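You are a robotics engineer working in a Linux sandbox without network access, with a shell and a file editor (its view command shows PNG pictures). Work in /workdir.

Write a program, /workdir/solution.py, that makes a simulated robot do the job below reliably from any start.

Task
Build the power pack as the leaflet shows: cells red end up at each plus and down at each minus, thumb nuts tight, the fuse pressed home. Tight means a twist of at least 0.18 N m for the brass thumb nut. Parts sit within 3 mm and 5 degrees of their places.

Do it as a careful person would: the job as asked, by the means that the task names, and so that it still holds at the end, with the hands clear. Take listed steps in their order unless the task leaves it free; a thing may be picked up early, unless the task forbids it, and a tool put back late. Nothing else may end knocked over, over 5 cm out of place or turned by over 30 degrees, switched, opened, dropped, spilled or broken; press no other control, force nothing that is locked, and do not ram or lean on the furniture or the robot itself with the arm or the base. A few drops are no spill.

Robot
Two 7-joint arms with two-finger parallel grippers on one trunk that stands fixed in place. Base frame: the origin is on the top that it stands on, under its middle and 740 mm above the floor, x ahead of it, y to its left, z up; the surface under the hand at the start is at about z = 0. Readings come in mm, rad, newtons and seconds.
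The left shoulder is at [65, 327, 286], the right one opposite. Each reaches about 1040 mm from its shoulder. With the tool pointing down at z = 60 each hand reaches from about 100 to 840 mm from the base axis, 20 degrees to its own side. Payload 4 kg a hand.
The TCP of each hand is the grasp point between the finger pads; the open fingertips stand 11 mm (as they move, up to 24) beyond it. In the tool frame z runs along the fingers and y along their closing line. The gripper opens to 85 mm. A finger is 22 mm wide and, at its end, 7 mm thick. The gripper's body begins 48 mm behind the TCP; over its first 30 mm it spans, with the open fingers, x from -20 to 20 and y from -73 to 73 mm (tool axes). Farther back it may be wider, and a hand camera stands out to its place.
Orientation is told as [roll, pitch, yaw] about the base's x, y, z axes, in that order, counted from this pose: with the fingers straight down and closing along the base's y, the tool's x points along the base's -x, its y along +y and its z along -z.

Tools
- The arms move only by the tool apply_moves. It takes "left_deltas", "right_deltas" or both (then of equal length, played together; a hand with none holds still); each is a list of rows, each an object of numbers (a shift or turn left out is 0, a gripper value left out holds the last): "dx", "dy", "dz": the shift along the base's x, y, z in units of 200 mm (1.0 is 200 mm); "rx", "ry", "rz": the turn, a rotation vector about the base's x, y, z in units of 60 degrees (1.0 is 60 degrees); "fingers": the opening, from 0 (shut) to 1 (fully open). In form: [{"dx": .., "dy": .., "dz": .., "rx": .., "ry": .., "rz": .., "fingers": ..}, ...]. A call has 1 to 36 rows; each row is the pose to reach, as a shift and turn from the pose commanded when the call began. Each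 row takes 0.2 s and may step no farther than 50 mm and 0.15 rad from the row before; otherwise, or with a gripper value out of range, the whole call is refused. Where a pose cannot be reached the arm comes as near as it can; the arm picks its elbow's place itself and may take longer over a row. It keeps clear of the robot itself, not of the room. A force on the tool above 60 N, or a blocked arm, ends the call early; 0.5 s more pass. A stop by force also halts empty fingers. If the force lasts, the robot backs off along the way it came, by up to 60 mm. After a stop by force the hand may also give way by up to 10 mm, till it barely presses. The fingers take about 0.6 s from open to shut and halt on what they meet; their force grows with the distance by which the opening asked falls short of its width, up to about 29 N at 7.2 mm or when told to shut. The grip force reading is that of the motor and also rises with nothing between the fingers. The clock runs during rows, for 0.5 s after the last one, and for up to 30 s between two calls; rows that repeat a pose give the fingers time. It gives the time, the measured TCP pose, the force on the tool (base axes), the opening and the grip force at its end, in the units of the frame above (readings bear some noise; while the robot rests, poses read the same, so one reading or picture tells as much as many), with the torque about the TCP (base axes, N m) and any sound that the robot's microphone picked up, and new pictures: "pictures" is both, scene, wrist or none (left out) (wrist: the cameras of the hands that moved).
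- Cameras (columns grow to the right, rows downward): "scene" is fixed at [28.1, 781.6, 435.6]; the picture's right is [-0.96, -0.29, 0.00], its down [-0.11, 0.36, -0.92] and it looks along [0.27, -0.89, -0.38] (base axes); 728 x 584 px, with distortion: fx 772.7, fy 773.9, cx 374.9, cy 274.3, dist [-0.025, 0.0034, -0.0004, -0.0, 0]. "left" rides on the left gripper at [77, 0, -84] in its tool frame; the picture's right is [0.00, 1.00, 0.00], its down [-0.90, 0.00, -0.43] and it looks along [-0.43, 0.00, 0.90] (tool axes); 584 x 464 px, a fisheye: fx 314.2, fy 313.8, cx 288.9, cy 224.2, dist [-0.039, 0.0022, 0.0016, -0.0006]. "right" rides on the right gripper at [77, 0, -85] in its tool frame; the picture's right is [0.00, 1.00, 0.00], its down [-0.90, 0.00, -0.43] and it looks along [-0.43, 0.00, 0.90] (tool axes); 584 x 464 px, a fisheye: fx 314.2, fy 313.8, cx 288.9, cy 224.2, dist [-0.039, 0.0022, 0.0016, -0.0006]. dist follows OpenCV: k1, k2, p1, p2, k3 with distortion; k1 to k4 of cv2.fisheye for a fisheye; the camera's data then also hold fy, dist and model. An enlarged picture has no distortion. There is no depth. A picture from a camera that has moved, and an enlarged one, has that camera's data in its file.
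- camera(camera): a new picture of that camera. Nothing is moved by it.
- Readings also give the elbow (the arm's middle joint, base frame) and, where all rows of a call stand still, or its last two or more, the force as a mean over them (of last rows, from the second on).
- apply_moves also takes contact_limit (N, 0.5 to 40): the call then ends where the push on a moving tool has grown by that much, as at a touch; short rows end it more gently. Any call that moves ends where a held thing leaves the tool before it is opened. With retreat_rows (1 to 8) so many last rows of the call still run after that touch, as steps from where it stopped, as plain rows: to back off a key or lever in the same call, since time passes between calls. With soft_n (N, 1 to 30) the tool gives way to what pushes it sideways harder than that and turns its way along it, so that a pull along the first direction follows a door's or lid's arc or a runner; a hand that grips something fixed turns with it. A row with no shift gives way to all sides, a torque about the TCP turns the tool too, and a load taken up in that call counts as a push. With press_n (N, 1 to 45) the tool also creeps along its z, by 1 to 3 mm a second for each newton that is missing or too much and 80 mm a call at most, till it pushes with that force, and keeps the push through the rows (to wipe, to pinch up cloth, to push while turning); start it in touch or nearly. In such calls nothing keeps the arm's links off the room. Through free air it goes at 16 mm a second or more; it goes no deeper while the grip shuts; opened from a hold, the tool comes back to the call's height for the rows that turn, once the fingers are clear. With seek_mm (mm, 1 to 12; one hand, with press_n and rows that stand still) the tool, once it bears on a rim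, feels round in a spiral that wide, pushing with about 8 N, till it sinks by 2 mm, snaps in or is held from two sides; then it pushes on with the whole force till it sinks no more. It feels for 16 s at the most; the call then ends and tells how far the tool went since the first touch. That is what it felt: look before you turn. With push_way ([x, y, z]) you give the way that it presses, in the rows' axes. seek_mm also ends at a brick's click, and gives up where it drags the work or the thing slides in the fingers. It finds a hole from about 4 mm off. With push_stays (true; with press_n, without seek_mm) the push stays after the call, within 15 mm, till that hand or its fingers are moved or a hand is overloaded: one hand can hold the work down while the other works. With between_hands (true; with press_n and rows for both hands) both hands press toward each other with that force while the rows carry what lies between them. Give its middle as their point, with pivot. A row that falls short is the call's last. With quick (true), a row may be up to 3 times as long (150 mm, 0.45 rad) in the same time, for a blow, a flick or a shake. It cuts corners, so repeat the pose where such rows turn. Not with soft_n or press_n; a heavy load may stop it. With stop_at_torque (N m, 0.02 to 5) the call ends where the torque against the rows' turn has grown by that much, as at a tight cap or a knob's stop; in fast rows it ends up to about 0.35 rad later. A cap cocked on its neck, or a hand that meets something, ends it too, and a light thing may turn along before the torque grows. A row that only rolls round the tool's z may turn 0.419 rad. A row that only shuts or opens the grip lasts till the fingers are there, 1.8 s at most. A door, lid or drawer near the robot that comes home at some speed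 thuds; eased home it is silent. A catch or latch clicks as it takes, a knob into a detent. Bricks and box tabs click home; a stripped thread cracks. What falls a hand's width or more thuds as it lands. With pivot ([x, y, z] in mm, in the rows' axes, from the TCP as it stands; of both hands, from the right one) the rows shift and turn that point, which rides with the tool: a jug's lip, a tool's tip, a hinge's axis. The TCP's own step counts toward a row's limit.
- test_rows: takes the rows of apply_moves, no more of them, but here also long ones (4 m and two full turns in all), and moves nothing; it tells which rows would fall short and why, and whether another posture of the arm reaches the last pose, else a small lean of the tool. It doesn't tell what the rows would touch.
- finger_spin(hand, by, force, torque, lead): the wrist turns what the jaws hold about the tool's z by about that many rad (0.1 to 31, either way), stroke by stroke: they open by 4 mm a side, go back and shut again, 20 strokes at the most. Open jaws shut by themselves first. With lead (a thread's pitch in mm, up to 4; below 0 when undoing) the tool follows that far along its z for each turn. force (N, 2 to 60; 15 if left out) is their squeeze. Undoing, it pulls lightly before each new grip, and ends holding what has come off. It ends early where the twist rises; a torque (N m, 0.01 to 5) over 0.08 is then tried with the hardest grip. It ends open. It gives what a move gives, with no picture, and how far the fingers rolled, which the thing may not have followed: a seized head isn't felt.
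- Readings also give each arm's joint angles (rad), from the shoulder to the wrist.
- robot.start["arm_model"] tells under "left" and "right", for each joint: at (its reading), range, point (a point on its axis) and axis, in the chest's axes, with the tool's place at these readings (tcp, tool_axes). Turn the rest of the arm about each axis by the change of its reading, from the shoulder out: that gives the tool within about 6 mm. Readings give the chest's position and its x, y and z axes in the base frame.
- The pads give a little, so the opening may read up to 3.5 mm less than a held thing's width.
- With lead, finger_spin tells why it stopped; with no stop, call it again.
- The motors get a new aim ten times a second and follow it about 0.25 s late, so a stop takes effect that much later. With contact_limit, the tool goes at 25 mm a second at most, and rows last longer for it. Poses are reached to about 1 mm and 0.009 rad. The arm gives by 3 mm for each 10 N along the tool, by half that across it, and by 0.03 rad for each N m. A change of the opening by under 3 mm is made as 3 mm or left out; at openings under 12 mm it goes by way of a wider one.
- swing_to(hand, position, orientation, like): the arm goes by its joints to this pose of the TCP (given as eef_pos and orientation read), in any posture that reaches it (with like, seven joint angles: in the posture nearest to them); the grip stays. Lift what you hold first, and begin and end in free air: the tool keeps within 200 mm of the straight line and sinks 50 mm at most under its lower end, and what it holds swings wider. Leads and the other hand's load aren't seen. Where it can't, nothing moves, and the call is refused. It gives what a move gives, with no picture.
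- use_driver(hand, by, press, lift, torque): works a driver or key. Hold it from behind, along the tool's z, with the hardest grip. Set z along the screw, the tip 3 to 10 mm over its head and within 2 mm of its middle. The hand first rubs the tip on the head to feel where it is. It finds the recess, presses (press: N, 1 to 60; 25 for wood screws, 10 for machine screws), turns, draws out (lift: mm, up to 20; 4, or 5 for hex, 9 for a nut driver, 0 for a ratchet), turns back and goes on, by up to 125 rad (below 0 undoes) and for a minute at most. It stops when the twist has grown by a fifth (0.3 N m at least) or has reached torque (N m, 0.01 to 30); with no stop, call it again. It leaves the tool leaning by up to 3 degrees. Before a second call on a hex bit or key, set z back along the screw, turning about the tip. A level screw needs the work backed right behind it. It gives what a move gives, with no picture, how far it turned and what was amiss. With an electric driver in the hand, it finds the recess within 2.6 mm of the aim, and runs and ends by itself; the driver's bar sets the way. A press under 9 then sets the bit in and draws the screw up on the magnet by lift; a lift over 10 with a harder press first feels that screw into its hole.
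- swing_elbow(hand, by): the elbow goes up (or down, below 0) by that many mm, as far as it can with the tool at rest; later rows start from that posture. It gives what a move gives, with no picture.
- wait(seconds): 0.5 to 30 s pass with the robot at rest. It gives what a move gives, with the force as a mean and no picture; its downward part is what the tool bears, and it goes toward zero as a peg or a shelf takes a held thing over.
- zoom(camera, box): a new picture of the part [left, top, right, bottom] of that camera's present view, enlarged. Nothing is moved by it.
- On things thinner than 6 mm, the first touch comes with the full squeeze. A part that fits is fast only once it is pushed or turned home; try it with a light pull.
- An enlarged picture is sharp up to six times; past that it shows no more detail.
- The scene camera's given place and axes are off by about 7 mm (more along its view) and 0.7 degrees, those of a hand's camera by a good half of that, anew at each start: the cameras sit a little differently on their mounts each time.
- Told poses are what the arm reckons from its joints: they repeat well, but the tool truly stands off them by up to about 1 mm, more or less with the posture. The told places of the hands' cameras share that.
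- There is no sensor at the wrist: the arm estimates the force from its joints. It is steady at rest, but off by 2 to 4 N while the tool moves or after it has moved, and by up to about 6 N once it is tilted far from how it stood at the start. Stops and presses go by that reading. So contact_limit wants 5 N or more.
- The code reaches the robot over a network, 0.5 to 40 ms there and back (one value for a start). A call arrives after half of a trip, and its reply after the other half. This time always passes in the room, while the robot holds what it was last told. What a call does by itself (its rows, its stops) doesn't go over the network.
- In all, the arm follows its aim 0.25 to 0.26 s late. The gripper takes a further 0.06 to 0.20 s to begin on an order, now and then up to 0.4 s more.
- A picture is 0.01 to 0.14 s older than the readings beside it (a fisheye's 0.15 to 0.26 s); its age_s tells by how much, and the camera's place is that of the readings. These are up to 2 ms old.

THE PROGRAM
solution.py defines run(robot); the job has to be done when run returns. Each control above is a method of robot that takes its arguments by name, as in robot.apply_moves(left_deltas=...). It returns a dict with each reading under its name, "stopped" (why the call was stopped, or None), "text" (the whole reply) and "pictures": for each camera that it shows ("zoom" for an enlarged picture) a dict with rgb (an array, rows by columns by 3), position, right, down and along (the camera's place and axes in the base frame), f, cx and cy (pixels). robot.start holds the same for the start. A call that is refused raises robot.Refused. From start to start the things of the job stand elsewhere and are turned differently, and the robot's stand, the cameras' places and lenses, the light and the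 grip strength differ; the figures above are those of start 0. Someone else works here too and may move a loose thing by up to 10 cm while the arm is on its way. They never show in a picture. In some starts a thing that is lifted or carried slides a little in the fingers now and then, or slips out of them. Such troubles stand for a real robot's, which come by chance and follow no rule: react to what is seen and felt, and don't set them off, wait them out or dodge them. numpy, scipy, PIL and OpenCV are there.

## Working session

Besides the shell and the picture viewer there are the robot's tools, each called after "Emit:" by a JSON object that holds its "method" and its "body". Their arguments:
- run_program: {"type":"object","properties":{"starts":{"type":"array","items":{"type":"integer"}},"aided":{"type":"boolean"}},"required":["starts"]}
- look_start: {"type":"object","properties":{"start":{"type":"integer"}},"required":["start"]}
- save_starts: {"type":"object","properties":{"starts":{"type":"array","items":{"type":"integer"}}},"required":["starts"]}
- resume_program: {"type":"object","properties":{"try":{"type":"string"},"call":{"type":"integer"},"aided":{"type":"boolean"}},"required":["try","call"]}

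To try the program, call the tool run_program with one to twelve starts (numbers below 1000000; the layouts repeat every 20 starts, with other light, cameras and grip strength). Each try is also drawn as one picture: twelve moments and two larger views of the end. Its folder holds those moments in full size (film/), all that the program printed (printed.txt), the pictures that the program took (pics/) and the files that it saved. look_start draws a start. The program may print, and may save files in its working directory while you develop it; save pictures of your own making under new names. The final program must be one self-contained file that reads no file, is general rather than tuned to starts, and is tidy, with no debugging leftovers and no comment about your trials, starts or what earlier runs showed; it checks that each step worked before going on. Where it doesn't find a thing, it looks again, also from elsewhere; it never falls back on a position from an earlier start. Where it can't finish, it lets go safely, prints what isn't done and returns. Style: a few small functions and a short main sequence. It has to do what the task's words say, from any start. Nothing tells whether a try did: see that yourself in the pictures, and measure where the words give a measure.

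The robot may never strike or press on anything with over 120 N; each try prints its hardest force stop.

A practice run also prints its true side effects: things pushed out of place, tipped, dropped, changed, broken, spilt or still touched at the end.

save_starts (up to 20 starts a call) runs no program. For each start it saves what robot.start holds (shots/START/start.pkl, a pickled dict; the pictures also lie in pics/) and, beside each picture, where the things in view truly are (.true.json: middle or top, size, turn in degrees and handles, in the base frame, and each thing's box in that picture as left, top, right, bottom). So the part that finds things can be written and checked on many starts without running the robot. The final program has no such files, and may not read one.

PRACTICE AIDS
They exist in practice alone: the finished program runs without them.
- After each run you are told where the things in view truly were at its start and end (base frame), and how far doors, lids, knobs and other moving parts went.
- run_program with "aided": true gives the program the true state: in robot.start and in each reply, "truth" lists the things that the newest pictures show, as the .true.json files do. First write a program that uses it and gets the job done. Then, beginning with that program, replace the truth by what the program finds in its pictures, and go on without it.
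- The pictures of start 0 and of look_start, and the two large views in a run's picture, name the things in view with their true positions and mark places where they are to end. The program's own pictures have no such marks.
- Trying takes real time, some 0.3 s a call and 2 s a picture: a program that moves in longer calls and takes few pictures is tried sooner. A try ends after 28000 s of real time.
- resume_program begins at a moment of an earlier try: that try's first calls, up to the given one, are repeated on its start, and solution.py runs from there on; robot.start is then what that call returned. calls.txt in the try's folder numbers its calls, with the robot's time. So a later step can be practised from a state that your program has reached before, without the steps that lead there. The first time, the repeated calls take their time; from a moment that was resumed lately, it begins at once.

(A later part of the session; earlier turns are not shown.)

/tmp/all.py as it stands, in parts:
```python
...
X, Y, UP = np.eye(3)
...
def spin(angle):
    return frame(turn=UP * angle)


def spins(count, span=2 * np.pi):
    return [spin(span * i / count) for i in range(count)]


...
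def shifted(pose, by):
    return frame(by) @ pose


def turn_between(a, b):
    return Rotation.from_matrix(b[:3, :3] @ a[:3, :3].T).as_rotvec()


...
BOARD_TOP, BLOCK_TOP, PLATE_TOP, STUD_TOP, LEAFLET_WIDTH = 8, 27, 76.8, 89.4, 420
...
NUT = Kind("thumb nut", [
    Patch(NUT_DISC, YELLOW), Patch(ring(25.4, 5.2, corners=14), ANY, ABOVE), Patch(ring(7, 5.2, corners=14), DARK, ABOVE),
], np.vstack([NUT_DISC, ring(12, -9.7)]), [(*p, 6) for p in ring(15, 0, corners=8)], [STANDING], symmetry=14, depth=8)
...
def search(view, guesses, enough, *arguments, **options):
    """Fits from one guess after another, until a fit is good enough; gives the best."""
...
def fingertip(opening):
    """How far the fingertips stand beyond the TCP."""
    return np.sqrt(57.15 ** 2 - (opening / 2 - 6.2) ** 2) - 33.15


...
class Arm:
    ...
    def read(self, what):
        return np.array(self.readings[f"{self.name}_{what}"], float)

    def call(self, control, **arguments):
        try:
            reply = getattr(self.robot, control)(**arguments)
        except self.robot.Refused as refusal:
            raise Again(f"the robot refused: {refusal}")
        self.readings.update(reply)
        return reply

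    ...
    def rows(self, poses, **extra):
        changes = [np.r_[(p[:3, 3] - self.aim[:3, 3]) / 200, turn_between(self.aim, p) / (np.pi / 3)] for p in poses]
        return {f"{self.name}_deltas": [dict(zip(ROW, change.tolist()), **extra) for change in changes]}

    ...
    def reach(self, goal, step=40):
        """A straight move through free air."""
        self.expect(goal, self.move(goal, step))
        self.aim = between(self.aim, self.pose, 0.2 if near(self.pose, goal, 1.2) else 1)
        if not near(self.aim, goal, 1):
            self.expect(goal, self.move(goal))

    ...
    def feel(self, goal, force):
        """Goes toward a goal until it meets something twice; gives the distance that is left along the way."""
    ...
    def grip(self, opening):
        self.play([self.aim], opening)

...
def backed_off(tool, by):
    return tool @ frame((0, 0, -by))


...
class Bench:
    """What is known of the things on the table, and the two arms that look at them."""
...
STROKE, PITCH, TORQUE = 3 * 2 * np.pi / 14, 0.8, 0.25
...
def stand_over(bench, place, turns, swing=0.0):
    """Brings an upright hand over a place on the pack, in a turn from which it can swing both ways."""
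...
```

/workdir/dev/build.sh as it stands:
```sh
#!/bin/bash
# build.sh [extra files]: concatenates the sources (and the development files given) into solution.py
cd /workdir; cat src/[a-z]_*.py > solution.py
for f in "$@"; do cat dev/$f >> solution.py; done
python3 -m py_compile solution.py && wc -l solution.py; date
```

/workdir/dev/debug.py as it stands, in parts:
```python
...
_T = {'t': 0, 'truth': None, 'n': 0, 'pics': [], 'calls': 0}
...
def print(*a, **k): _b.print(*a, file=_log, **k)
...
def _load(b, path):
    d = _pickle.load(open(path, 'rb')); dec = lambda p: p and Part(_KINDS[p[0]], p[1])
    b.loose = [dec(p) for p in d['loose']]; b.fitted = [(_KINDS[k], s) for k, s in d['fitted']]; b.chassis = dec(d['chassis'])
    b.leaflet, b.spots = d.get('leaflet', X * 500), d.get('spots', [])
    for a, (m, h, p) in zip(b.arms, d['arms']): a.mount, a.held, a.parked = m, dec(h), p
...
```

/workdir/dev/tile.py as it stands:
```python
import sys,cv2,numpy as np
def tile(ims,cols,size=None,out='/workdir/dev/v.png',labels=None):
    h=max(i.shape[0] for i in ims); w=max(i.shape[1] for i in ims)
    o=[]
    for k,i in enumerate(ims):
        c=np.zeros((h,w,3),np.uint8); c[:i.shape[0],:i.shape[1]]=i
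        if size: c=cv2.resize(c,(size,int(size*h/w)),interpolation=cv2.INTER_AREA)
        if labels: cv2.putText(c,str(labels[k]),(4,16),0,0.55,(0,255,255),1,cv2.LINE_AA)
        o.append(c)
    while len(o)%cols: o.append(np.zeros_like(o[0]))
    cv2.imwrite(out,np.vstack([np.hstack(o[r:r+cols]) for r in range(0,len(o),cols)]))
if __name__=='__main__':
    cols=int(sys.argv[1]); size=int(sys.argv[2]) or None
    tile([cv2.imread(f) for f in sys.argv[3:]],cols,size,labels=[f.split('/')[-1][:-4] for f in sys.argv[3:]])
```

```bash
cd /workdir; g(){ awk "/^STEP $2 /,/^STEP $(( $2 + 1 )) /" runs/$1/log.txt | sed 's/ M\[[^]]*\]//; s/ apply//; s/ z\[.*//' ; }; g 028_start49 16 | head -40 | cut -c1-150; echo; g 028_start45 16 | grep -v "^  fit" | head -44 | cut -c1-230
```

```text
STEP 16 install fuse real 1107
SAVED step16 at call 575
  #576 1151.1 l n17  p[164.9 600.6 330.4] o[   0.    -0.2 -108.8] F[-0.1  0.  -0.1] w38.1/0.0
  test_rows right right hand would fall short: row 21, 22, 23, 24 (row 21: joint 6, 7 at its end (1 is at the shoulder); short by 4.0 mm and 0.681 rad
  PLAN fuse [ 190.   -267.5    12.35] [308.38  20.78  97.11] None 3.0s
  #578 1156.1 r n2  p[ 164.8 -600.4  330.1] o[  0.2   0.1 109. ] F[-1.1  2.6 -0.1] w20.4/0.1
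  test_rows left left hand would fall short: row 22, 23, 24, 25, 26, 27 (row 22: joint 6, 7 at its end (1 is at the shoulder); short by 14.0 mm and 1.
  test_rows left left hand would fall short: row 22, 23, 24, 25, 26, 27 (row 22: joint 7 at its end (1 is at the shoulder); short by 15.0 mm and 1.588
  test_rows left left hand would fall short: row 11, 12, 13, 14, 15, 16, 17, 18, 19, 20, 21, 22, 23, 24, 25, 26, 27, 28, 29, 30, 31, 32, 33 (row 11: j
  test_rows left left hand would fall short: row 9, 10, 11, 12, 13, 14, 15, 16, 17, 18, 19, 20, 21 (row 9: the arm would meet the robot's body; short 
  PLAN fuse [ 190.   -267.5    12.35] [ 420.   -100.      8.35] None 8.9s
  test_rows left left hand would fall short: row 22, 23, 24, 25, 26, 27 (row 22: joint 6, 7 at its end (1 is at the shoulder); short by 16.0 mm and 1.
  test_rows left left hand would fall short: row 22, 23, 24, 25, 26, 27 (row 22: joint 6, 7 at its end (1 is at the shoulder); short by 14.0 mm and 1.
  test_rows left left hand would fall short: row 11, 12, 13, 14, 15, 16, 17, 18, 19, 20, 21, 22, 23, 24, 25, 26, 27, 28, 29, 30, 31, 32, 33 (row 11: j
  test_rows left left hand would fall short: row 11, 12, 13, 14, 15, 16, 17, 18, 19, 20, 21, 22, 23, 24, 25, 26, 27, 28, 29, 30, 31, 32, 33 (row 11: j
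  PLAN fuse [ 190.   -267.5    12.35] [440.   -60.     8.35] None 8.2s
  PLAN fuse [ 190.   -267.5    12.35] [ 380.   -100.      8.35] ('left', 0.68, 'lean', 0, 0) 0.3s
  #588 1163.6 l n31  p[ 190.1 -267.9  134.2] o[  0.   0. 120.] F[0.  2.1 0. ] w38.1/0.1
  fit248 fuse s=0.87 at[ 193.31 -266.49   12.75] d[ 1.31 -0.99  0.4 ] turn[-0.  -0.  -0.9]
  fit249 fuse s=0.87 at[ 193.24 -266.35   12.35] d[-0.  0.  0.] turn[ 0.  0. -0.]
  fit250 fuse s=0.87 at[ 193.32 -266.51   12.81] d[ 0.01 -0.02  0.06] turn[-0.1 -0.1 -0. ]
  fit251 fuse s=0.47 at[ 195.97 -268.73   27.55] d[ 1.97  0.77 -0.05] turn[-0.  0. -1.]
  fit252 fuse s=0.47 at[ 196.11 -268.9    28.05] d[-0.89  0.6   0.45] turn[-0.  0. -1.]
  fit253 fuse s=0.49 at[ 195.89 -268.61   27.23] d[ 0.39 -1.71 -0.37] turn[-0.  0. -1.]
  fit254 fuse s=0.22 at[ 192.23 -263.59   28.33] d[-0.27  3.31  0.73] turn[-0.   0.  -0.4]
  fit255 fuse s=0.43 at[ 193.76 -269.81   27.26] d[ 2.76 -0.31 -0.34] turn[ 0. -0. -1.]
  fit256 fuse s=0.47 at[ 196.06 -268.85   27.88] d[3.56 3.25 0.28] turn[-0.  0. -1.]
  fit257 fuse s=0.35 at[ 196.19 -269.02   28.37] d[0.69 3.08 0.77] turn[-0.  0. -1.]
  fit258 fuse s=0.47 at[ 195.99 -268.74   27.6 ] d[ 0.03 -0.    0.  ] turn[-0.  0. -0.]
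  fit259 fuse s=0.62 at[ 195.45 -268.8    27.19] d[-0.44 -0.19 -0.04] turn[-1.6  3.3  1.7]
  fit260 fuse s=0.63 at[ 193.97 -269.74   27.33] d[-0.03 -0.24 -0.27] turn[ 2.3 -4.2 -3. ]
  #591 1171.8 l n31  p[164.9 600.3 330.3] o[   0.     0.  -109.1] F[1.  1.5 0.5] w38.1/0.0
  test_rows right right hand would fall short: row 21, 22, 23, 24 (row 21: joint 6, 7 at its end (1 is at the shoulder); short by 4.0 mm and 0.681 rad
  PLAN fuse [ 193.24 -266.35   12.35] [308.38  20.78  97.11] None 3.8s
  #593 1177.0 r n2  p[ 164.7 -600.5  330.1] o[  0.2   0.1 109. ] F[-1.2  2.7  0. ] w20.4/0.0
  test_rows left left hand would fall short: row 22, 23, 24, 25, 26, 27 (row 22: joint 6, 7 at its end (1 is at the shoulder); short by 13.0 mm and 1.
  test_rows left left hand would fall short: row 22, 23, 24, 25, 26, 27 (row 22: joint 6, 7 at its end (1 is at the shoulder); short by 13.0 mm and 1.
  test_rows left left hand would fall short: row 11, 12, 13, 14, 15, 16, 17, 18, 19, 20, 21, 22, 23, 24, 25, 26, 27, 28, 29, 30, 31, 32, 33 (row 11: j
  test_rows left left hand would fall short: row 9, 10, 11, 12, 13, 14, 15, 16, 17, 18, 19, 20, 21 (row 9: the arm would meet the robot's body; short 
  PLAN fuse [ 193.24 -266.35   12.35] [ 420.   -100.      8.35] None 9.4s

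STEP 16 install fuse real 1229
SAVED step16 at call 642
  #643 1189.1 l n25  p[164.4 599.7 329.7] o[   0.     0.1 -108.7] F[ 2.3 -1.2 -0.5] w38.9/0.0
  test_rows right right hand would fall short: row 19, 20, 21, 22, 23, 24, 25, 26 (row 19: joint 6, 7 at its end (1 is at the shoulder); short by 2.0 mm and 0.209 rad; another posture of the arm reaches the last pose)
  PLAN fuse [ 230.   -267.5    12.35] [332.56 -41.05  97.83] None 3.2s
  #645 1194.0 r n2  p[ 164.8 -599.7  329.6] o[ -0.1  -0.1 108.8] F[1.  1.3 0.9] w20.3/0.1
  test_rows left left hand would fall short: row 21, 22, 23, 24, 25, 26 (row 21: joint 6, 7 at its end (1 is at the shoulder); short by 15.0 mm and 1.641 rad; another posture of the arm reaches the last pose)
  test_rows left left hand would fall short: row 22, 23, 24, 25, 26, 27 (row 22: joint 7 at its end (1 is at the shoulder); short by 16.0 mm and 1.676 rad; another posture of the arm reaches the last pose)
  #648 1195.1 l n2  p[164.6 599.4 329.7] o[   0.     0.1 -108.7] F[ 2.3 -1.2 -0.5] w38.9/0.0
  PLAN fuse [ 230.   -267.5    12.35] [ 420.   -120.      8.35] ('right', 6.41, 'lean', 30, 30) 5.2s
  #650 1201.5 r n29  p[ 216.2 -216.8  108.9] o[ -0.2 -30.  -75. ] F[1.5 0.4 0.2] w20.3/0.0
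  PLAN fuse [ 230.4  -268.48   12.35] [332.56 -41.05  97.83] ('right', 13.39, 'lean', 42, 48) 1.0s
  #654 1204.2 r n1  p[ 216.2 -216.9  109.1] o[ -0.1 -30.  -75. ] F[1.5 0.4 0.3] w41.5/0.1
  #655 1205.5 r n4  p[ 212.7 -207.7   89. ] o[  0.2 -41.9 -74.4] F[1.4 0.2 1.9] w41.5/0.0
  #656 1206.4 r n2  p[ 224.3 -246.5   44.6] o[  0.  -42.3 -74.4] F[1.1 0.  1.7] w41.5/0.1
  #657 1207.5 r n2 {'contact_limit': 7} p[ 226.6 -255.6   33.8] o[  0.  -42.2 -74.4] F[1.4 2.1 1.1] w41.5/0.1
  FEEL left 0.2
  #658 1209.1 r n1  p[ 226.5 -255.7   33.8] o[  0.  -42.2 -74.4] F[1.4 2.3 1.1] w29.3/34.3
  #659 1210.2 r n3  p[ 226.4 -255.3   59.1] o[  0.  -42.1 -74.4] F[ 2.1  1.1 -0.4] w29.3/34.6
  #660 1211.9 r n6  p[ 226.5 -255.6  135.7] o[  0.  -42.2 -74.4] F[ 1.2 -0.9 -1.4] w29.3/35.2
  #663 1217.0 r n17  p[355.2 -47.7 154.9] o[  0.   50.7 -16.5] F[-1.1 -3.2 -2.4] w29.3/35.2
  #668 1220.0 r n1  p[344.4 -46.4 127.6] o[ -0.4  46.4 -16.4] F[-0.5 -0.4 -1.4] w29.3/35.0
  #669 1221.3 r n3 {'contact_limit': 26} p[345.1 -46.5 118.2] o[  0.   47.3 -15.9] F[ 0.  -4.6 21.7] w29.3/35.4
  FEEL left 10.2
  #670 1222.8 r n1  p[344.9 -46.5 117.7] o[  0.   47.3 -15.9] F[-0.1 -2.   0.1] w38.0/0.0 heard: thud
  #671 1223.7 r n2  p[359.8 -51.  122.5] o[ -0.6  46.2 -16.8] F[-0.6 -0.5 -1.6] w38.0/0.0
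Trouble: the right hand did not get there: out of reach.
  #672 1224.4 l n1  p[164.7 599.4 329.7] o[   0.     0.1 -108.7] F[ 1.9 -1.7 -0.3] w38.9/0.2
  #673 1225.5 l n1  p[164.7 599.4 329.6] o[   0.     0.1 -108.7] F[ 2.  -1.7 -0.3] w85.3/0.0
  #674 1226.2 r n1  p[360.  -50.5 135. ] o[ -0.5  46.2 -16.8] F[-0.8 -2.4 -1.1] w38.0/0.1
  #675 1227.3 r n1  p[359.9 -50.4 135. ] o[ -0.5  46.2 -16.7] F[-0.5 -2.4 -1. ] w85.3/0.0
  #676 1230.6 r n14  p[290.6  -0.2 269.6] o[  0.1  -0.1 -90.2] F[-0.5 -1.  -0.6] w85.3/0.1
  #681 1235.1 r n9  p[349.7 -20.4 269.9] o[  -0.2   -0.3 -147.9] F[-2.6  0.   0.5] w85.3/0.1
  #684 1238.8 r n11  p[ 349.9 -249.9  270.4] o[  0.2  -0.1 146.3] F[0.5 0.9 0.6] w85.3/0.1
  #687 1245.2 r n24  p[ 350.3 -249.6  269.9] o[  0.2   0.  -58.9] F[-1.4 -0.5  0.1] w85.3/0.1
  #690 1252.7 r n30  p[ 164.7 -600.1  330. ] o[ -0.2  -0.2 109.3] F[-0.5  1.3  0.6] w85.3/0.2
  #691 1257.3 l n20  p[349.1  19.6 269.8] o[ -0.1  -0.2 148.4] F[-0.2 -0.1 -0.9] w85.3/0.1
  #694 1261.0 l n11  p[349.4 249.8 269.7] o[   0.2    0.  -145.9] F[-0.3 -0.4 -1.6] w85.3/0.0
  #697 1267.4 l n24  p[349.3 249.7 270.1] o[ 0.  -0.1 59.5] F[ 0.7 -0.6 -0.8] w85.3/0.1
SURVEY leaflet [520. -92.   0.] spots 33 [('fuse', 285, -140, 1)]
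  PLAN fuse [ 285.  -140.    27.6] [330.15 -42.81  97.35] ('left', 0.82, 'lean', 10, 10) 1.5s
  #701 1275.8 l n12  p[ 272.7 -152.5  131.4] o[  0.1 -10.3  45. ] F[ 0.7  0.1 -0.7] w85.3/0.1
Trouble: the fuse is not where it was.
  #704 1277.5 l n1  p[ 273.  -152.3  135.6] o[  0.1 -10.2  45. ] F[ 0.2 -0.1 -1. ] w85.3/0.0
```

```bash
cd /workdir; g(){ awk "/^STEP $2 /,/^STEP $(( $2 + 1 )) /" runs/$1/log.txt | sed 's/ M\[[^]]*\]//; s/ apply//' ; }; g 028_start49 16 | grep -v "test_rows" | grep -B9 -m1 Trouble | cut -c1-150;  g 028_start49 16 | grep -B8 -m1 "not lifted" | cut -c1-150; g 028_start45 16 | sed -n '/#660/,/#668/p' | cut -c1-150; python3 dev/tile.py 3 420 runs/028_start49/fit249.jpg runs/028_start49/fit260.jpg $(g 028_start45 16 | sed -n '/#660/,/#668/p' | grep -o "fit[0-9]*" | sed 's/fit/runs\/028_start45\/fit/; s/$/.jpg/' | sed -n '1p;2p;$p')
```

```text
  PLAN fuse [ 193.24 -266.35   12.35] [ 420.   -100.      8.35] None 9.4s
  PLAN fuse [ 193.24 -266.35   12.35] [440.   -60.     8.35] None 7.8s
  PLAN fuse [ 193.24 -266.35   12.35] [ 380.   -100.      8.35] ('left', 0.68, 'lean', 0, 0) 0.3s
  #603 1179.0 l n1  p[165.  600.2 330.2] o[   0.     0.  -109.2] F[1.1 1.7 0.6] w40.8/0.0
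  #604 1185.7 l n31  p[ 192.6 -266.7  133.5] o[ -0.3  -0.3 119.1] F[-0.1  1.6 -1. ] w40.8/0.0
  #605 1186.8 l n3  p[ 192.9 -266.4   44. ] o[ -0.2  -0.1 119.1] F[-0.9  1.9  0. ] w40.8/0.1
  #606 1188.0 l n2 {'contact_limit': 7} p[ 192.8 -266.4   38.9] o[ -0.3   0.  119.2] F[-0.1  1.4  1.3] w40.8/0.2 stopped in row 2 (left hand): F chang
  #607 1189.0 l n1 {'contact_limit': 7} p[ 192.7 -266.5   39. ] o[  0.   -0.1 119.2] F[-0.1  1.7  1.7] w40.8/0.1 stopped in row 1 (left hand): F chang
  FEEL left 6.4
Trouble: the fingers met something on the way to the fuse.
  #777 1504.2 l n1  p[165.1 600.2 329.5] o[   0.2    0.1 -108.9] F[0.2 1.3 0.6] w40.8/0.0
  #778 1510.8 l n30  p[ 192.2 -299.2  131. ] o[ -8.5   3.9 170.2] F[0.2 2.2 0.7] w40.8/0.1
  #779 1511.7 l n2  p[ 198.8 -289.1   65.3] o[ -8.5   4.  170.2] F[-0.1  3.   2.5] w40.8/0.1
  #780 1513.0 l n3 {'contact_limit': 7} p[ 200.8 -286.8   43.8] o[ -8.5   3.9 170.3] F[0.8 2.6 1.1] w40.8/0.0
  FEEL left -0.9
  #781 1514.1 l n1  p[ 200.6 -286.5   44.4] o[ -8.5   3.9 170.3] F[0.  2.1 0.9] w0.0/25.5
  #782 1515.2 l n3  p[ 199.6 -286.2   69.7] o[ -8.5   3.9 170.2] F[0.2 2.  1.3] w0.0/24.9
  #783 1517.0 l n6  p[ 199.9 -286.7  150.6] o[ -8.5   3.9 170.2] F[ 0.5  1.6 -0.9] w0.0/25.1
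Trouble: the fuse was not lifted.
  #660 1211.9 r n6  p[ 226.5 -255.6  135.7] o[  0.  -42.2 -74.4] F[ 1.2 -0.9 -1.4] w29.3/35.2
  fit280 fuse s=0.48 at[ 230.2  -268.92  114.23] d[-0.33 -0.02  0.33] turn[-0.  -1.2 -0. ] z[-0.27  0.96 -0.02]
  fit281 fuse s=0.21 at[ 228.9  -264.36  110.25] d[-0.14 -0.05  0.09] turn[-0.  -5.1  0. ] z[-0.27  0.96 -0.09]
  fit282 fuse s=0.19 at[ 230.47 -269.45  109.03] d[-0.27  0.09 -0.62] turn[-0.  -5.1  0. ] z[-0.27  0.96 -0.09]
  fit283 fuse s=0.51 at[ 231.55 -273.74  112.95] d[-0.18 -0.02 -0.55] turn[-0.  -2.9  0. ] z[-0.27  0.96 -0.05]
  fit284 fuse s=0.19 at[ 231.18 -272.32  117.75] d[ 0.69 -0.    0.1 ] turn[-0.  -3.6  0. ] z[-0.27  0.96 -0.06]
  fit285 fuse s=0.19 at[ 229.62 -266.76  119.04] d[ 1.09 -0.    0.46] turn[-0.  -2.7  0. ] z[-0.27  0.96 -0.05]
  fit286 fuse s=0.50 at[ 228.35 -262.22  115.98] d[ 0.64 -0.01 -0.44] turn[-0.   1.2 -0. ] z[-0.27  0.96  0.02]
  #663 1217.0 r n17  p[355.2 -47.7 154.9] o[  0.   50.7 -16.5] F[-1.1 -3.2 -2.4] w29.3/35.2
  fit287 contact plate s=0.83 at[330.48 -42.79  77.06] d[-2.03 -1.81 -0.36] turn[-0.1 -0.   0.1] z[ 0. -0.  1.]
  fit288 fuse s=0.43 at[332.09 -41.16 137.25] d[ 0.12 -0.23  0.25] turn[-0.  -0.5 -0. ] z[-0.01  0.    1.  ]
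  fit289 fuse s=0.30 at[328.57 -39.8  142.38] d[ 0.47  0.06 -0.1 ] turn[ 0. -1. -0.] z[-0.02  0.    1.  ]
  fit290 fuse s=0.28 at[326.86 -39.45 136.04] d[-0.32 -0.08  0.07] turn[-0.  -0.7  0. ] z[-0.01  0.    1.  ]
  fit291 fuse s=0.33 at[329.76 -39.99 131.29] d[0.14 0.23 0.82] turn[0.  2.2 0. ] z[ 0.04 -0.01  1.  ]
  fit292 fuse s=0.53 at[338.36 -42.48 132.16] d[-1.86  0.29 -1.46] turn[-0.   3.8 -0. ] z[ 0.06 -0.02  1.  ]
  fit293 fuse s=0.57 at[339.76 -43.16 137.85] d[-1.44  0.03 -1.06] turn[-0.   4.5 -0. ] z[ 0.07 -0.02  1.  ]
  fit294 fuse s=0.57 at[334.23 -41.54 144.33] d[ 1.23  0.01 -0.72] turn[ 0.   2.1 -0. ] z[ 0.03 -0.01  1.  ]
  #668 1220.0 r n1  p[344.4 -46.4 127.6] o[ -0.4  46.4 -16.4] F[-0.5 -0.4 -1.4] w29.3/35.0
```

View /workdir/dev/v.png

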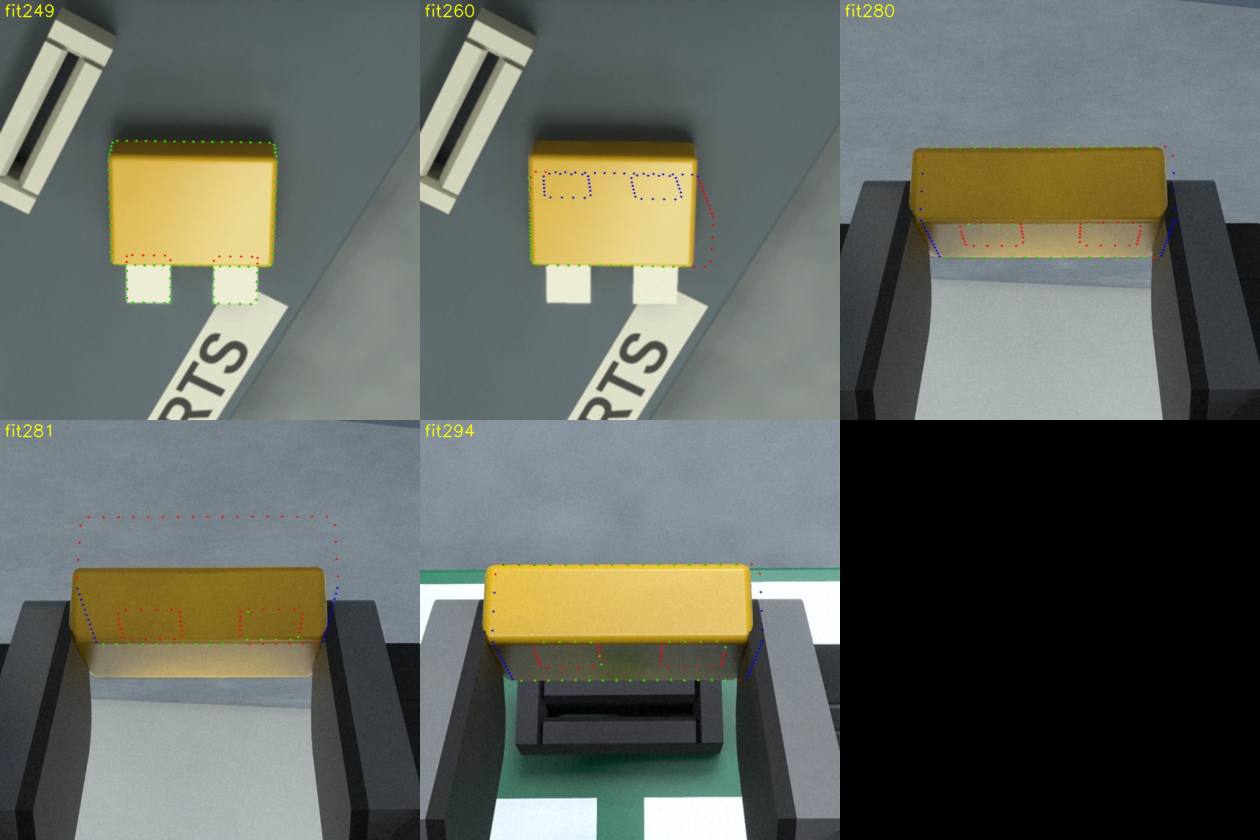

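```bash
cd /workdir; g(){ awk "/^STEP $2 /,/^STEP $(( $2 + 1 )) /" runs/$1/log.txt | sed 's/ M\[[^]]*\]//; s/ apply//; s/ z\[.*//' ; }; grep -h "snap" runs/028_*/log.txt | sed 's/ M\[[^]]*\]//' | cut -c1-200; for s in 44 46 55 58; do g 028_start$s 17 | grep "contact_limit\|fuse s=" | cut -c1-140; done; echo; g 028_start56 12 | grep -B12 -m1 Trouble | cut -c1-150;  g 028_start56 13 | grep -B7 -m1 Trouble | cut -c1-150; echo; for s in 44 45 46 49 55 56 58; do echo $s $(awk '/^STEP 1[1-7]/{printf " S%s",$2} /fit.* contact plate/{split($0,a,"turn\\["); split(a[2],b,"]"); n=split(b[1],c," "); if (c[n]>1.5||c[n]<-1.5) printf " %s",c[n]} /finge /{k++} END{print " spins",k}' runs/028_start$s/log.txt); done
```

```text
  #670 1239.6 l apply n3 {'contact_limit': 26} p[227.3 -20.6 110.9] o[   0.1  -39.3 -104.3] F[-0.9  1.1  3.7] w29.3/42.3 heard: snap stopped in row 3 (left hand): F changed by as much as was asked; th
  #672 1215.0 l apply n3 {'contact_limit': 26} p[202.5 -53.3 116.7] o[  -0.3   -0.9 -136.9] F[-3.4  1.2 12.8] w29.3/42.0 heard: snap
  #680 1343.5 l apply n3 {'contact_limit': 26} p[317.5  51.3 116.7] o[-0.3 -1.6  1.9] F[ 3.1  1.3 14.3] w29.2/32.5 heard: snap
  #631 1246.3 r apply n3 {'contact_limit': 26} p[181.2  33.6 109.6] o[  0.2 -46.9 171.5] F[ 1.3 -2.4 17.8] w29.3/38.3 heard: snap
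  #685 1254.9 l n7 {'contact_limit': 32} p[223.4 -39.6 131. ] o[  -0.2    0.4 -134.2] F[-0.1  0.   2. ] w0.0/33.0 stopped in row 7 (left han
  fit292 fuse s=0.98 at[223.76 -38.53  97.41] d[ 0.56 -0.17 -0.  ] turn[-0.2  0.1  0.1]
  #685 1226.6 l n7 {'contact_limit': 32} p[201.3 -52.5 131.5] o[   0.2    0.3 -137.2] F[-0.3  1.3  2.9] w0.0/32.0 stopped in row 7 (left han
  fit313 fuse s=1.00 at[202.3  -51.96  97.22] d[ 0.49 -0.34  0.  ] turn[-0.  -0.1  0.3]
  #693 1354.8 l n7 {'contact_limit': 32} p[319.8  49.9 131.4] o[-0.1  0.3  1.8] F[-1.5 -2.4  2.7] w0.0/22.6 stopped in row 7 (left hand): F 
  fit287 fuse s=1.00 at[319.02  50.08  97.15] d[-0.1  -0.63  0.  ] turn[ 0.1 -0.1 -0.2]
  #644 1259.2 r n7 {'contact_limit': 32} p[159.1  38.  131.5] o[  0.    0.4 171.4] F[ 0.7 -1.8  4.7] w0.0/28.9 stopped in row 7 (right hand)
  fit288 fuse s=1.00 at[159.16  38.1   97.72] d[0.06 0.6  0.  ] turn[-0.1 -0.2 -0.6]

  fit214 thumb nut s=0.66 at[ 145.36 -238.25   19.14] d[-1.14  3.35  1.44] turn[-0.   0.   0.1]
  fit215 thumb nut s=0.63 at[ 144.97 -238.73   17.7 ] d[-0.03 -0.02  0.  ] turn[-0.  -0.   0.6]
  fit216 thumb nut s=0.81 at[ 145.57 -238.01   19.84] d[0.2  0.23 0.64] turn[-2.   1.5 -0.1]
  PLAN thumb nut [ 144.97 -238.73   17.7 ] [216.71  15.5   92.45] ('left', 0.01, 'lean', 0, 0) 1.1s
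  #383 504.1 l n1  p[ 144.1 -235.4  133.9] o[   0.1    0.  -128.7] F[-0.4  0.6 -1. ] w37.5/0.1
  #384 505.1 l n2  p[ 144.1 -238.5  134. ] o[   0.1    0.  -128.2] F[-0.6  2.7 -2. ] w37.5/0.1
  #385 506.3 l n3  p[ 145.  -238.7   50.9] o[   0.     0.  -128.2] F[-1.   0.6 -0.4] w37.5/0.0
  #386 507.3 l n2 {'contact_limit': 7} p[ 144.6 -239.4   38.5] o[   0.1    0.  -128.2] F[-2.3  1.5 -2.3] w37.5/0.1
  FEEL left -0.0
  #387 508.4 l n1  p[ 144.6 -239.4   38.5] o[   0.1    0.  -128.2] F[-2.4  1.5 -2.3] w0.0/19.6
  #388 509.6 l n3  p[ 144.5 -238.7   64.2] o[   0.1    0.  -128.2] F[-2.7  0.3 -2.3] w0.0/19.9
  #389 511.3 l n6  p[ 144.6 -238.8  140.9] o[   0.1   -0.1 -128.2] F[-1.9  0.7 -1.4] w0.0/19.8
Trouble: the thumb nut was not lifted.
  #449 602.4 l n2  p[216.7  14.9 143.4] o[  -0.2   -0.2 -136.6] F[-0.3  0.3  0.1] w34.5/0.0
  fit239 contact plate s=0.94 at[167.13 -31.71  77.4 ] d[-0.06 -0.14 -0.05] turn[ 0. -0.  0.]
  #452 604.3 l n1  p[216.5  15.1 144.3] o[  -0.2   -0.2 -136.6] F[-0.3  0.1 -1.8] w34.5/0.1
  #453 606.0 l n6  p[217.1  14.9 127.1] o[ -0.2  -0.2 -97.8] F[-1.4  0.  -2.2] w34.5/0.1
  #454 607.6 l n3 {'contact_limit': 7} p[216.7  15.3 111.5] o[ -0.3  -0.2 -98. ] F[-1.5  0.2 -0.2] w34.5/0.0 stopped in row 3 (left hand): F changed b
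  #455 608.6 l n1 {'contact_limit': 7} p[216.8  14.8 111.5] o[ -0.3  -0.2 -98. ] F[-0.8 -0.4 -3.3] w34.5/0.5 stopped in row 1 (left hand): F changed b
  FEEL left 4.1
Trouble: the fingers met something on the way to the nut.

44 S11 S12 S13 S14 S15 S16 S17 spins 60
45 S11 2. S12 S13 -2.3 S14 S15 -1.7 -1.7 -1.7 -1.7 -1.7 -1.7 -1.7 S16 spins 62
46 S11 S12 S13 -4.3 -3.6 3. -9.7 S14 S15 -4.1 S16 S17 spins 60
49 S11 S12 S13 S14 S15 S16 spins 60
55 S11 S12 S13 -2. -1.9 -2. -2. -2. -2. -2. S14 S15 -2.1 S16 S17 spins 60
56 S11 -2.4 S12 S13 S14 S15 S16 spins 60
58 S11 S12 S13 S14 S15 -1.8 S16 S17 spins 60
```

```bash
cd /workdir; g(){ awk "/^STEP $2 /,/^STEP $(( $2 + 1 )) /" runs/$1/log.txt | sed 's/ apply//; s/ z\[.*//' ; }; grep SURVEY runs/028_start56/log.txt | sed -n 2p; g 028_start56 12 | grep -c thud; for k in 13 15; do g 028_start46 $k | grep finge | tail -4 | sed "s/{'by.*8}//" | cut -c1-330; done; for s in 44 45 49 55 56 58; do for k in 13 15; do g 028_start$s $k | grep finge | tail -3 | grep -o "rolled [^ ]* [^ ]* [^ ]*\|by [0-9.]* rad\|turned [^ ]* [^ ]*" | tr '\n' ' '; echo; done; done; g 028_start46 13 | tail -12 | cut -c1-170
```

```text
SURVEY leaflet [452. -24.   0.] spots 65 [('fuse', 140, -285, 0), ('thum', 220, -245, 1), ('thum', 190, -335, 1)]
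0
  #538 811.0 l finge n0  p[149.5  -4.6 107.6] o[ -0.2  -0.2 108. ] F[-0.1  0.7  0.1] M[-0.08 -0.09 -0.04] w38.9/0.1 fingers rolled: 1.344 strokes: 2
  #540 821.0 l finge n0  p[149.3  -5.2 107.6] o[ -0.1   0.2 108.3] F[-0.6  0.8  1.5] M[-0.18 -0.07 -0.08] w38.9/0.0 fingers rolled: 1.344 strokes: 2
  #542 836.0 l finge n0  p[148.9  -4.6 107.7] o[ -0.3  -0.3 154.2] F[-1.   0.5  0.1] M[-0.02 -0.11 -0.05] w39.1/0.1 fingers rolled: 0.367 strokes: 2 stopped: the twist at the wrist rose to the torque asked for
  #544 849.0 l finge n0  p[149.6  -4.7 107. ] o[  -0.5   -0.3 -178.4] F[-2.8  2.2 -0.8] M[ 0.15 -0.27  0.01] w38.9/0.1 fingers rolled: 0.017 strokes: 2 stopped: the twist at the wrist rose to the torque asked for
  #640 1153.2 l finge n0  p[249.3 -99.5 107.2] o[ 0.   0.1 98.4] F[-0.5  0.   0.3] M[-0.02 -0.07 -0.24] w38.9/0.4 fingers rolled: 1.344 strokes: 2
  #642 1163.1 l finge n0  p[ 249.4 -100.3  107.2] o[ 0.2 -0.2 98.5] F[ 0.  -0.5  0. ] M[ 0.1  -0.07 -0.14] w38.9/0.0 fingers rolled: 1.344 strokes: 2
  #644 1178.2 l finge n0  p[ 248.6 -100.9  107.2] o[  0.3   0.  144.3] F[0.1 0.2 0.2] M[-0.03 -0.02 -0.11] w38.0/0.0 fingers rolled: 0.367 strokes: 2 stopped: the twist at the wrist rose to the torque asked for
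  #646 1191.4 l finge n0  p[ 248.3 -101.7  107.7] o[  0.2   0.  175.2] F[-0.5  2.4 -0.8] M[-0.4  -0.08 -0.01] w38.9/0.0 fingers rolled: 0.017 strokes: 2 stopped: the twist at the wrist rose to the torque asked for












  #544 849.0 l finge n0 {'by': 1.3463968515384828, 'force': 15, 'torque': 0.25, 'lead': 0.8} p[149.6  -4.7 107. ] o[  -0.5   -0.3 -178.4] F[-2.8  2.2 -0.8] M[ 0.15 -0.27 
  #545 850.6 l n5  p[151.   -6.4 158.1] o[  -0.2   -0.2 -178.4] F[-1.1  0.7 -0.8] M[-0.1  -0.2  -0.23] w38.9/0.0
  #546 851.3 l n1  p[148.4  -4.6 157.3] o[  -0.6   -0.4 -178.4] F[-0.3  0.2 -0.6] M[ 0.   -0.05 -0.13] w38.9/0.0
  fit243 contact plate s=0.06 at[205.07 -44.86  75.34] d[-1.86 -1.89 -2.02] turn[ 0.   0.  -0.3]
  fit244 contact plate s=0.08 at[212.3  -39.19  76.3 ] d[-3.64  3.78 -1.06] turn[ 0.1  0.1 -4.3]
  fit245 contact plate s=0.08 at[211.34 -39.35  74.37] d[-0.09 -4.17 -3.  ] turn[ 0.2  0.1 -3.6]
  fit246 contact plate s=0.04 at[206.31 -38.19  80.91] d[ 3.87 -3.01  3.55] turn[-0. -0.  3.]
  fit247 contact plate s=0.07 at[201.76 -45.64  79.97] d[ 3.83 -2.67  2.61] turn[0.  0.1 1.1]
  fit248 contact plate s=0.89 at[198.51 -53.41  76.87] d[-3.93 -2.64 -0.49] turn[ 0.2 -0.3 -9.7]
  fit249 thumb nut s=0.85 at[148.8   -5.9   86.53] d[ 0.16  1.26 -0.  ] turn[0.1 0.7 4.7]
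  SEATED thumb nut True
STEP 14 install thumb nut real 889
```

```bash
cd /workdir; cat > dev/exp9.py <<'E'
def truth_of(name):
    return [(t['centre'][2], t['yaw']) for t in _T['truth'] if name in t['name']]
def run(robot):
    bench = Bench(robot); _load(bench, '/workdir/runs/024_start28/step16.pkl'); _T['quiet'] = True
    for x, press in ((68, 0), (-68, 6)):
        arm, tool = stand_over(bench, (x, 0, PLATE_TOP + 6.5), spins(2), STROKE / 2)
        start = backed_off(tool, fingertip(NUT.width)) @ spin(-STROKE / 2)
        arm.grip(36); arm.reach(shifted(start, UP * 20)); arm.feel(start, 7)
        arm.grip(0)
        base = shifted(arm.aim, -UP * press)
        for k in range(0, 16 if press == 0 else 50):
            r = arm.call('apply_moves', **arm.rows([base @ spin(0.02 * k)] * 3), pictures='wrist'); arm.aim = base @ spin(0.02 * k)
            print('K', k, round(float(np.degrees(turn_between(base, arm.pose)[2])), 1), arm.read('moment'), arm.read('force')[2], truth_of('nut'), truth_of('contact plate'), [l for l in r['text'].split('\n') if 'heard' in l])
        arm.grip(36); arm.reach(shifted(arm.aim, UP * 50))
E
dev/build.sh debug.py exp9.py
```

```text
1273 solution.py
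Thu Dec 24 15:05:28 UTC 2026
```

Emit:
{"method": "resume_program", "body": {"try": "024_start28", "call": 554, "aided": true}}

```text
start 28: the program ran to its end; ended at 1207 s after 86 calls; force stops 0; side effects: none; picture: runs/029_start28/film.png
truly, at the start (base frame, mm): power pack chassis middle [367.0, -23.0, 45.0], turned -69.0 degrees; pack cell middle [224.0, 274.0, 41.0], turned 28.0 degrees; pack cell middle [258.0, 218.0, 41.0], turned -85.0 degrees; pack cell middle [302.0, 292.0, 41.0], turned -85.0 degrees; pack cell middle [307.0, 222.0, 41.0], turned -85.0 degrees; pack cell middle [352.0, 296.0, 41.0], turned -85.0 degrees; pack cell middle [357.0, 226.0, 41.0], turned -85.0 degrees; pack cell middle [402.0, 300.0, 41.0], turned -85.0 degrees; pack cell middle [407.0, 230.0, 41.0], turned -85.0 degrees; contact plate middle [430.0, -266.0, 28.0], turned -90.0 degrees; spacer tube middle [335.0, -216.0, 42.0], turned -90.0 degrees; spacer tube middle [335.0, -316.0, 42.0], turned -90.0 degrees; brass thumb nut middle [228.0, -156.0, 16.0], turned -133.0 degrees; brass thumb nut middle [236.0, -316.0, 16.0], turned -100.0 degrees; yellow fuse middle [210.0, -264.0, 13.0], turned -142.0 degrees; pack cells board middle [330.0, 259.0, 12.0], turned -85.0 degrees
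truly, at the end (base frame, mm): power pack chassis middle [377.0, -16.0, 45.0], turned -83.0 degrees; pack cell middle [363.0, -55.0, 40.0], turned -110.0 degrees; pack cell middle [357.0, -5.0, 40.0], turned -106.0 degrees; pack cell middle [354.0, 20.0, 40.0], turned -98.0 degrees; pack cell middle [361.0, -30.0, 40.0], turned -95.0 degrees; contact plate middle [376.0, -16.0, 81.0], turned -84.0 degrees; brass thumb nut middle [385.0, -83.0, 84.0], turned 167.0 degrees; brass thumb nut middle [368.0, 52.0, 84.0], turned -121.0 degrees; yellow fuse middle [210.0, -264.0, 13.0], turned -142.0 degrees; power pack leaflet middle [602.0, 20.0, 133.0], turned -90.0 degrees; pack cells board middle [330.0, 259.0, 12.0], turned -85.0 degrees; pack parts board middle [335.0, -266.0, 14.0], turned -90.0 degrees
```

```bash
cd /workdir; grep "^K" runs/029_start28/log.txt | awk 'NR<=16 || NR%2==1' | sed 's/\.0)/)/g; s/(84.0, /(/g; s/(81.0, /(/g' | cut -c1-130
```

```text
K 0 -0.1 [-0.13  0.1   0.1 ] 3.4 [(-177), (-96)] [(-74)] []
K 1 -0.6 [-0.1   0.17  0.22] 3.2 [(-177), (-96)] [(-74)] []
K 2 -1.7 [-0.04  0.33  0.43] 2.4 [(-178), (-96)] [(-74)] []
K 3 -2.8 [-0.21  0.21  0.4 ] 1.1 [(-179), (-97)] [(-74)] []
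K 4 -4.1 [-0.26  0.19  0.37] 1.3 [(180), (-97)] [(-75)] []
K 5 -5.1 [-0.06  0.03  0.31] 1.9 [(179), (-98)] [(-75)] []
K 6 -6.4 [-0.12  0.4   0.44] 2.7 [(178), (-98)] [(-76)] []
K 7 -7.5 [-0.13  0.21  0.31] 2.1 [(177), (-99)] [(-77)] []
K 8 -8.6 [-0.01  0.1   0.28] 1.9 [(176), (-100)] [(-77)] []
K 9 -9.6 [ 0.2  -0.02  0.23] 3.1 [(175), (-100)] [(-78)] []
K 10 -11.1 [0.04 0.24 0.26] 2.1 [(173), (-101)] [(-79)] []
K 11 -12.3 [-0.01  0.09  0.14] 1.3 [(172), (-102)] [(-79)] []
K 12 -13.5 [-0.1  -0.01  0.15] 1.8 [(171), (-103)] [(-80)] []
K 13 -14.5 [0.03 0.03 0.17] 1.4 [(170), (-103)] [(-81)] []
K 14 -15.7 [-0.1   0.21  0.19] 2.0 [(169), (-104)] [(-82)] []
K 15 -17.0 [0.08 0.09 0.2 ] 0.3 [(168), (-105)] [(-83)] []
K 0 -0.4 [0.06 0.29 0.09] 13.7 [(168), (-105)] [(-83)] []
K 2 -2.0 [-0.15  0.36  0.22] 13.1 [(168), (-106)] [(-83)] []
K 4 -4.5 [-0.01  0.3   0.2 ] 13.9 [(168), (-106)] [(-83)] []
K 6 -6.8 [0.   0.28 0.21] 13.7 [(168), (-107)] [(-83)] []
K 8 -9.0 [-0.1   0.17  0.22] 14.4 [(168), (-107)] [(-83)] []
K 10 -11.6 [0.01 0.16 0.23] 10.0 [(167), (-108)] [(-83)] []
K 12 -13.9 [0.04 0.2  0.17] 11.6 [(167), (-108)] [(-83)] []
K 14 -16.1 [0.01 0.2  0.2 ] 10.7 [(167), (-108)] [(-83)] []
K 16 -18.2 [0.05 0.11 0.17] 10.9 [(167), (-108)] [(-83)] []
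K 18 -20.6 [0.   0.28 0.15] 7.9 [(167), (-108)] [(-83)] []
K 20 -23.0 [-0.02  0.24  0.13] 8.1 [(167), (-108)] [(-83)] []
K 22 -25.5 [-0.03  0.14  0.07] 8.2 [(167), (-108)] [(-83)] []
K 24 -27.6 [0.   0.15 0.21] 9.4 [(167), (-108)] [(-83)] []
K 26 -29.7 [-0.24  0.08  0.2 ] 7.9 [(167), (-109)] [(-83)] []
K 28 -31.6 [-0.09  0.05  0.24] 6.4 [(167), (-110)] [(-83)] []
K 30 -34.0 [0.02 0.07 0.35] 7.3 [(167), (-111)] [(-83)] []
K 32 -36.3 [0.18 0.04 0.39] 6.2 [(167), (-113)] [(-83)] []
K 34 -38.2 [-0.01  0.06  0.33] 6.6 [(167), (-115)] [(-83)] []
K 36 -40.8 [0.01 0.26 0.52] 6.4 [(167), (-116)] [(-84)] []
K 38 -43.2 [0.14 0.02 0.41] 6.8 [(167), (-118)] [(-84)] []
K 40 -45.1 [0.03 0.   0.41] 6.6 [(167), (-118)] [(-84)] []
K 42 -47.8 [-0.02  0.2   0.36] 7.7 [(167), (-119)] [(-84)] []
K 44 -49.8 [ 0.05 -0.04  0.3 ] 6.2 [(167), (-120)] [(-84)] []
K 46 -52.4 [-0.03  0.02  0.08] 6.7 [(167), (-120)] [(-84)] []
K 48 -54.9 [ 0.02 -0.18  0.17] 7.1 [(167), (-121)] [(-84)] []
```

```bash
cd /workdir; ls runs/028_start57 | grep -v "fit\|step"; sed -n '256,258p' runs/028_start57/calls.txt | cut -c1-200; ls runs/028_start57/pics | tail -3; python3 - <<'E'
import pickle,re,glob,numpy as np
s=pickle.load(open('/workdir/shots/0/start.pkl','rb'))
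for j in s['arm_model']['left']['joints'] if 'joints' in s['arm_model']['left'] else s['arm_model']['left']: print(j)
from collections import defaultdict
S=defaultdict(list);H=defaultdict(list)
for f in sorted(glob.glob('/workdir/runs/028*/log.txt')):
    L=open(f).read().split('\n')
    for i,l in enumerate(L):
        if 'SEATED' in l:
            m=re.search(r'fit\d+ (.*) s=([\d.]+) .* d\[(.*?)\]',L[i-1]); S[m[1]].append((float(m[2]),round(float(np.linalg.norm([float(x) for x in m[3].split()])),1)))
for k,v in S.items(): v=np.array(v); print(k,len(v),'score',np.sort(v[:,0])[:6],np.median(v[:,0]),'dist',np.sort(v[:,1])[-6:])
E
grep SURVEY runs/028_start55/log.txt | sed -n 2p | cut -c1-250; python3 dev/tile.py 2 400 runs/028_start46/fit117.jpg runs/028_start46/fit123.jpg
```

```text
calls.txt
film
film.png
log.txt
pics
printed.txt
solution.py
256 334.7 s wait
257 334.7 s zoom
258 356.3 s apply_moves
199_zoom.png
285_zoom.json
285_zoom.png
at
range
point
axis
slides
tcp
tool_axes
cell 59 score [0.79 0.8  0.82 0.82 0.84 0.84] 0.94 dist [0.9 0.9 0.9 0.9 1.1 1.1]
spacer tube 14 score [0.64 0.71 0.71 0.74 0.77 0.77] 0.825 dist [0.4 0.5 0.5 0.6 0.6 0.6]
contact plate 7 score [0.86 0.88 0.89 0.91 0.92 0.94] 0.91 dist [0.  0.  0.  0.1 0.1 0.2]
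thumb nut 28 score [0.63 0.67 0.68 0.7  0.71 0.71] 0.775 dist [1.3 1.3 1.5 1.6 1.7 1.7]
fuse 8 score [0.65 0.8  0.98 0.98 1.   1.  ] 0.99 dist [0.6 0.6 0.6 0.6 1.1 1.2]
SURVEY leaflet [504.  16.   0.] spots 39 [('cont', 426, -228, 1), ('cell', 307, 340, -1), ('cell', 385, 260, -1), ('cell', 307, 270, -1), ('cell', 255, 272, -1), ('fuse', 240, -217, 1), ('thum', 202, -317, 1), ('thum', 247, -150, 1), ('spac', 327, -2
```

View /workdir/dev/v.png

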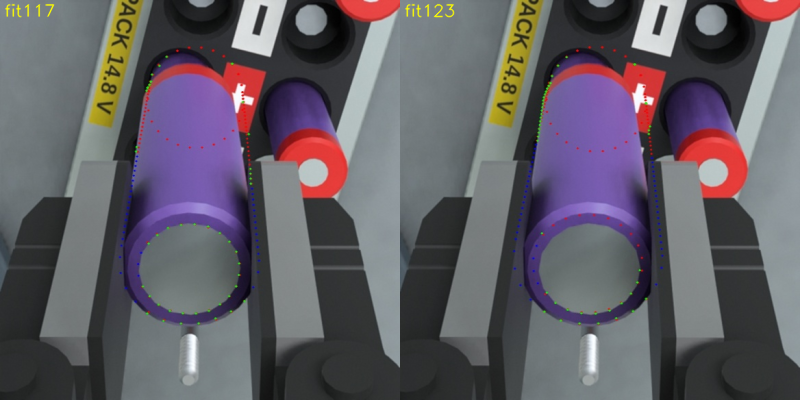

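```bash
cd /workdir; grep "PLAN cell \[ *38\|PLAN cell \[ *37\|PLAN cell \[ *39" runs/028_start55/log.txt | cut -c1-150; grep "cell s=.* at\[ *3[789]" runs/028_start55/log.txt | tail -8 | cut -c1-150;  python3 - <<'E'
import pickle,numpy as np
np.set_printoptions(suppress=True,precision=2,linewidth=200)
s=pickle.load(open('/workdir/shots/0/start.pkl','rb'))
for a in ('left','right'):
    m=s['arm_model'][a]
    for k in ('at','range'): print(a,k,np.array(m[k]).round(2).tolist())
print(np.array(m['point']).round().tolist(), np.array(m['axis']).round(2).tolist())
E
grep -h "test_rows" runs/028*/log.txt | grep -o "(row [0-9]*: [a-z0-9, ']*" | sed 's/(row [0-9]*: //' | sort | uniq -c | sort -rn
```

```text
  PLAN cell [385.  260.   40.5] [299.    41.84  40.46] ('right', 1.65, 'lean', 0, 0) 2.7s
  PLAN cell [384.89 258.35  40.5 ] [299.    41.84  40.46] ('right', 1.53, 'lean', 0, 0) 2.8s
  fit128 cell s=0.15 at[385.63 253.05  17.48] d[-0.87  1.65  0.33] turn[-0.  -0.   1.5] z[ 0.03 -1.    0.  ]
  fit129 cell s=0.21 at[384.63 254.73  17.15] d[ 0.03 -0.06 -0.  ] turn[-0.   0.  -0.1] z[-0.07 -1.    0.  ]
  fit130 cell s=0.21 at[384.6  254.58  16.27] d[-0.   -0.09 -0.58] turn[-0.9  0.3 -0. ] z[-0.07 -1.    0.02]
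  fit131 cell s=0.19 at[385.49 254.42  15.86] d[ 0.49  0.42 -1.29] turn[2.2 0.1 1.8] z[ 0.03 -1.   -0.04]
  fit132 cell s=1.00 at[384.89 258.62  40.99] d[-0.11  0.62  0.49] turn[ 0.   0.  -1.5] z[-0.  0. -1.]
  fit133 cell s=1.00 at[384.89 258.35  40.5 ] d[-0.01 -0.05  0.  ] turn[ 0.  0. -3.] z[-0.  0. -1.]
  fit134 cell s=1.00 at[384.88 258.59  40.94] d[-0.   -0.03 -0.05] turn[ 0.   0.  -0.7] z[-0.  0. -1.]
  fit135 cell s=0.82 at[384.21 259.18 144.42] d[ 0.71 -0.53 -1.12] turn[-0.9 -0.  -0. ] z[ 0.02 -0.   -1.  ]
left at [2.08, -0.41, 1.42, 1.72, 0.4, 1.5, 2.43]
left range [[-3.05, 3.05], [-2.2, 2.2], [-3.05, 3.05], [0.03, 2.53], [-3.05, 3.05], [-2.04, 2.04], [-3.05, 3.05]]
right at [0.12, 0.36, -0.56, 1.4, 0.19, 1.44, 2.47]
right range [[-3.05, 3.05], [-2.2, 2.2], [-3.05, 3.05], [0.03, 2.53], [-3.05, 3.05], [-2.04, 2.04], [-3.05, 3.05]]
[[60.0, -330.0, -128.0], [61.0, -335.0, 0.0], [135.0, -333.0, 197.0], [204.0, -319.0, 395.0], [362.0, -185.0, 369.0], [444.0, -120.0, 356.0], [444.0, -119.0, 188.0]] [[0.0, 0.0, 1.0], [-0.12, 0.99, 0.0], [-0.35, -0.04, -0.94], [-0.59, 0.78, 0.19], [-0.78, -0.62, 0.13], [-0.62, 0.78, 0.0], [-0.0, -0.0, 1.0]]
    226 joint 1 at its end 
     39 joint 6, 7 at its end 
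     11 joint 4 at its end 
     11 joint 1, 6 at its end 
      8 joint 1, 7 at its end 
      6 the arm would meet the robot's body
      5 joint 7 at its end 
      3 the arm would meet the other arm
```

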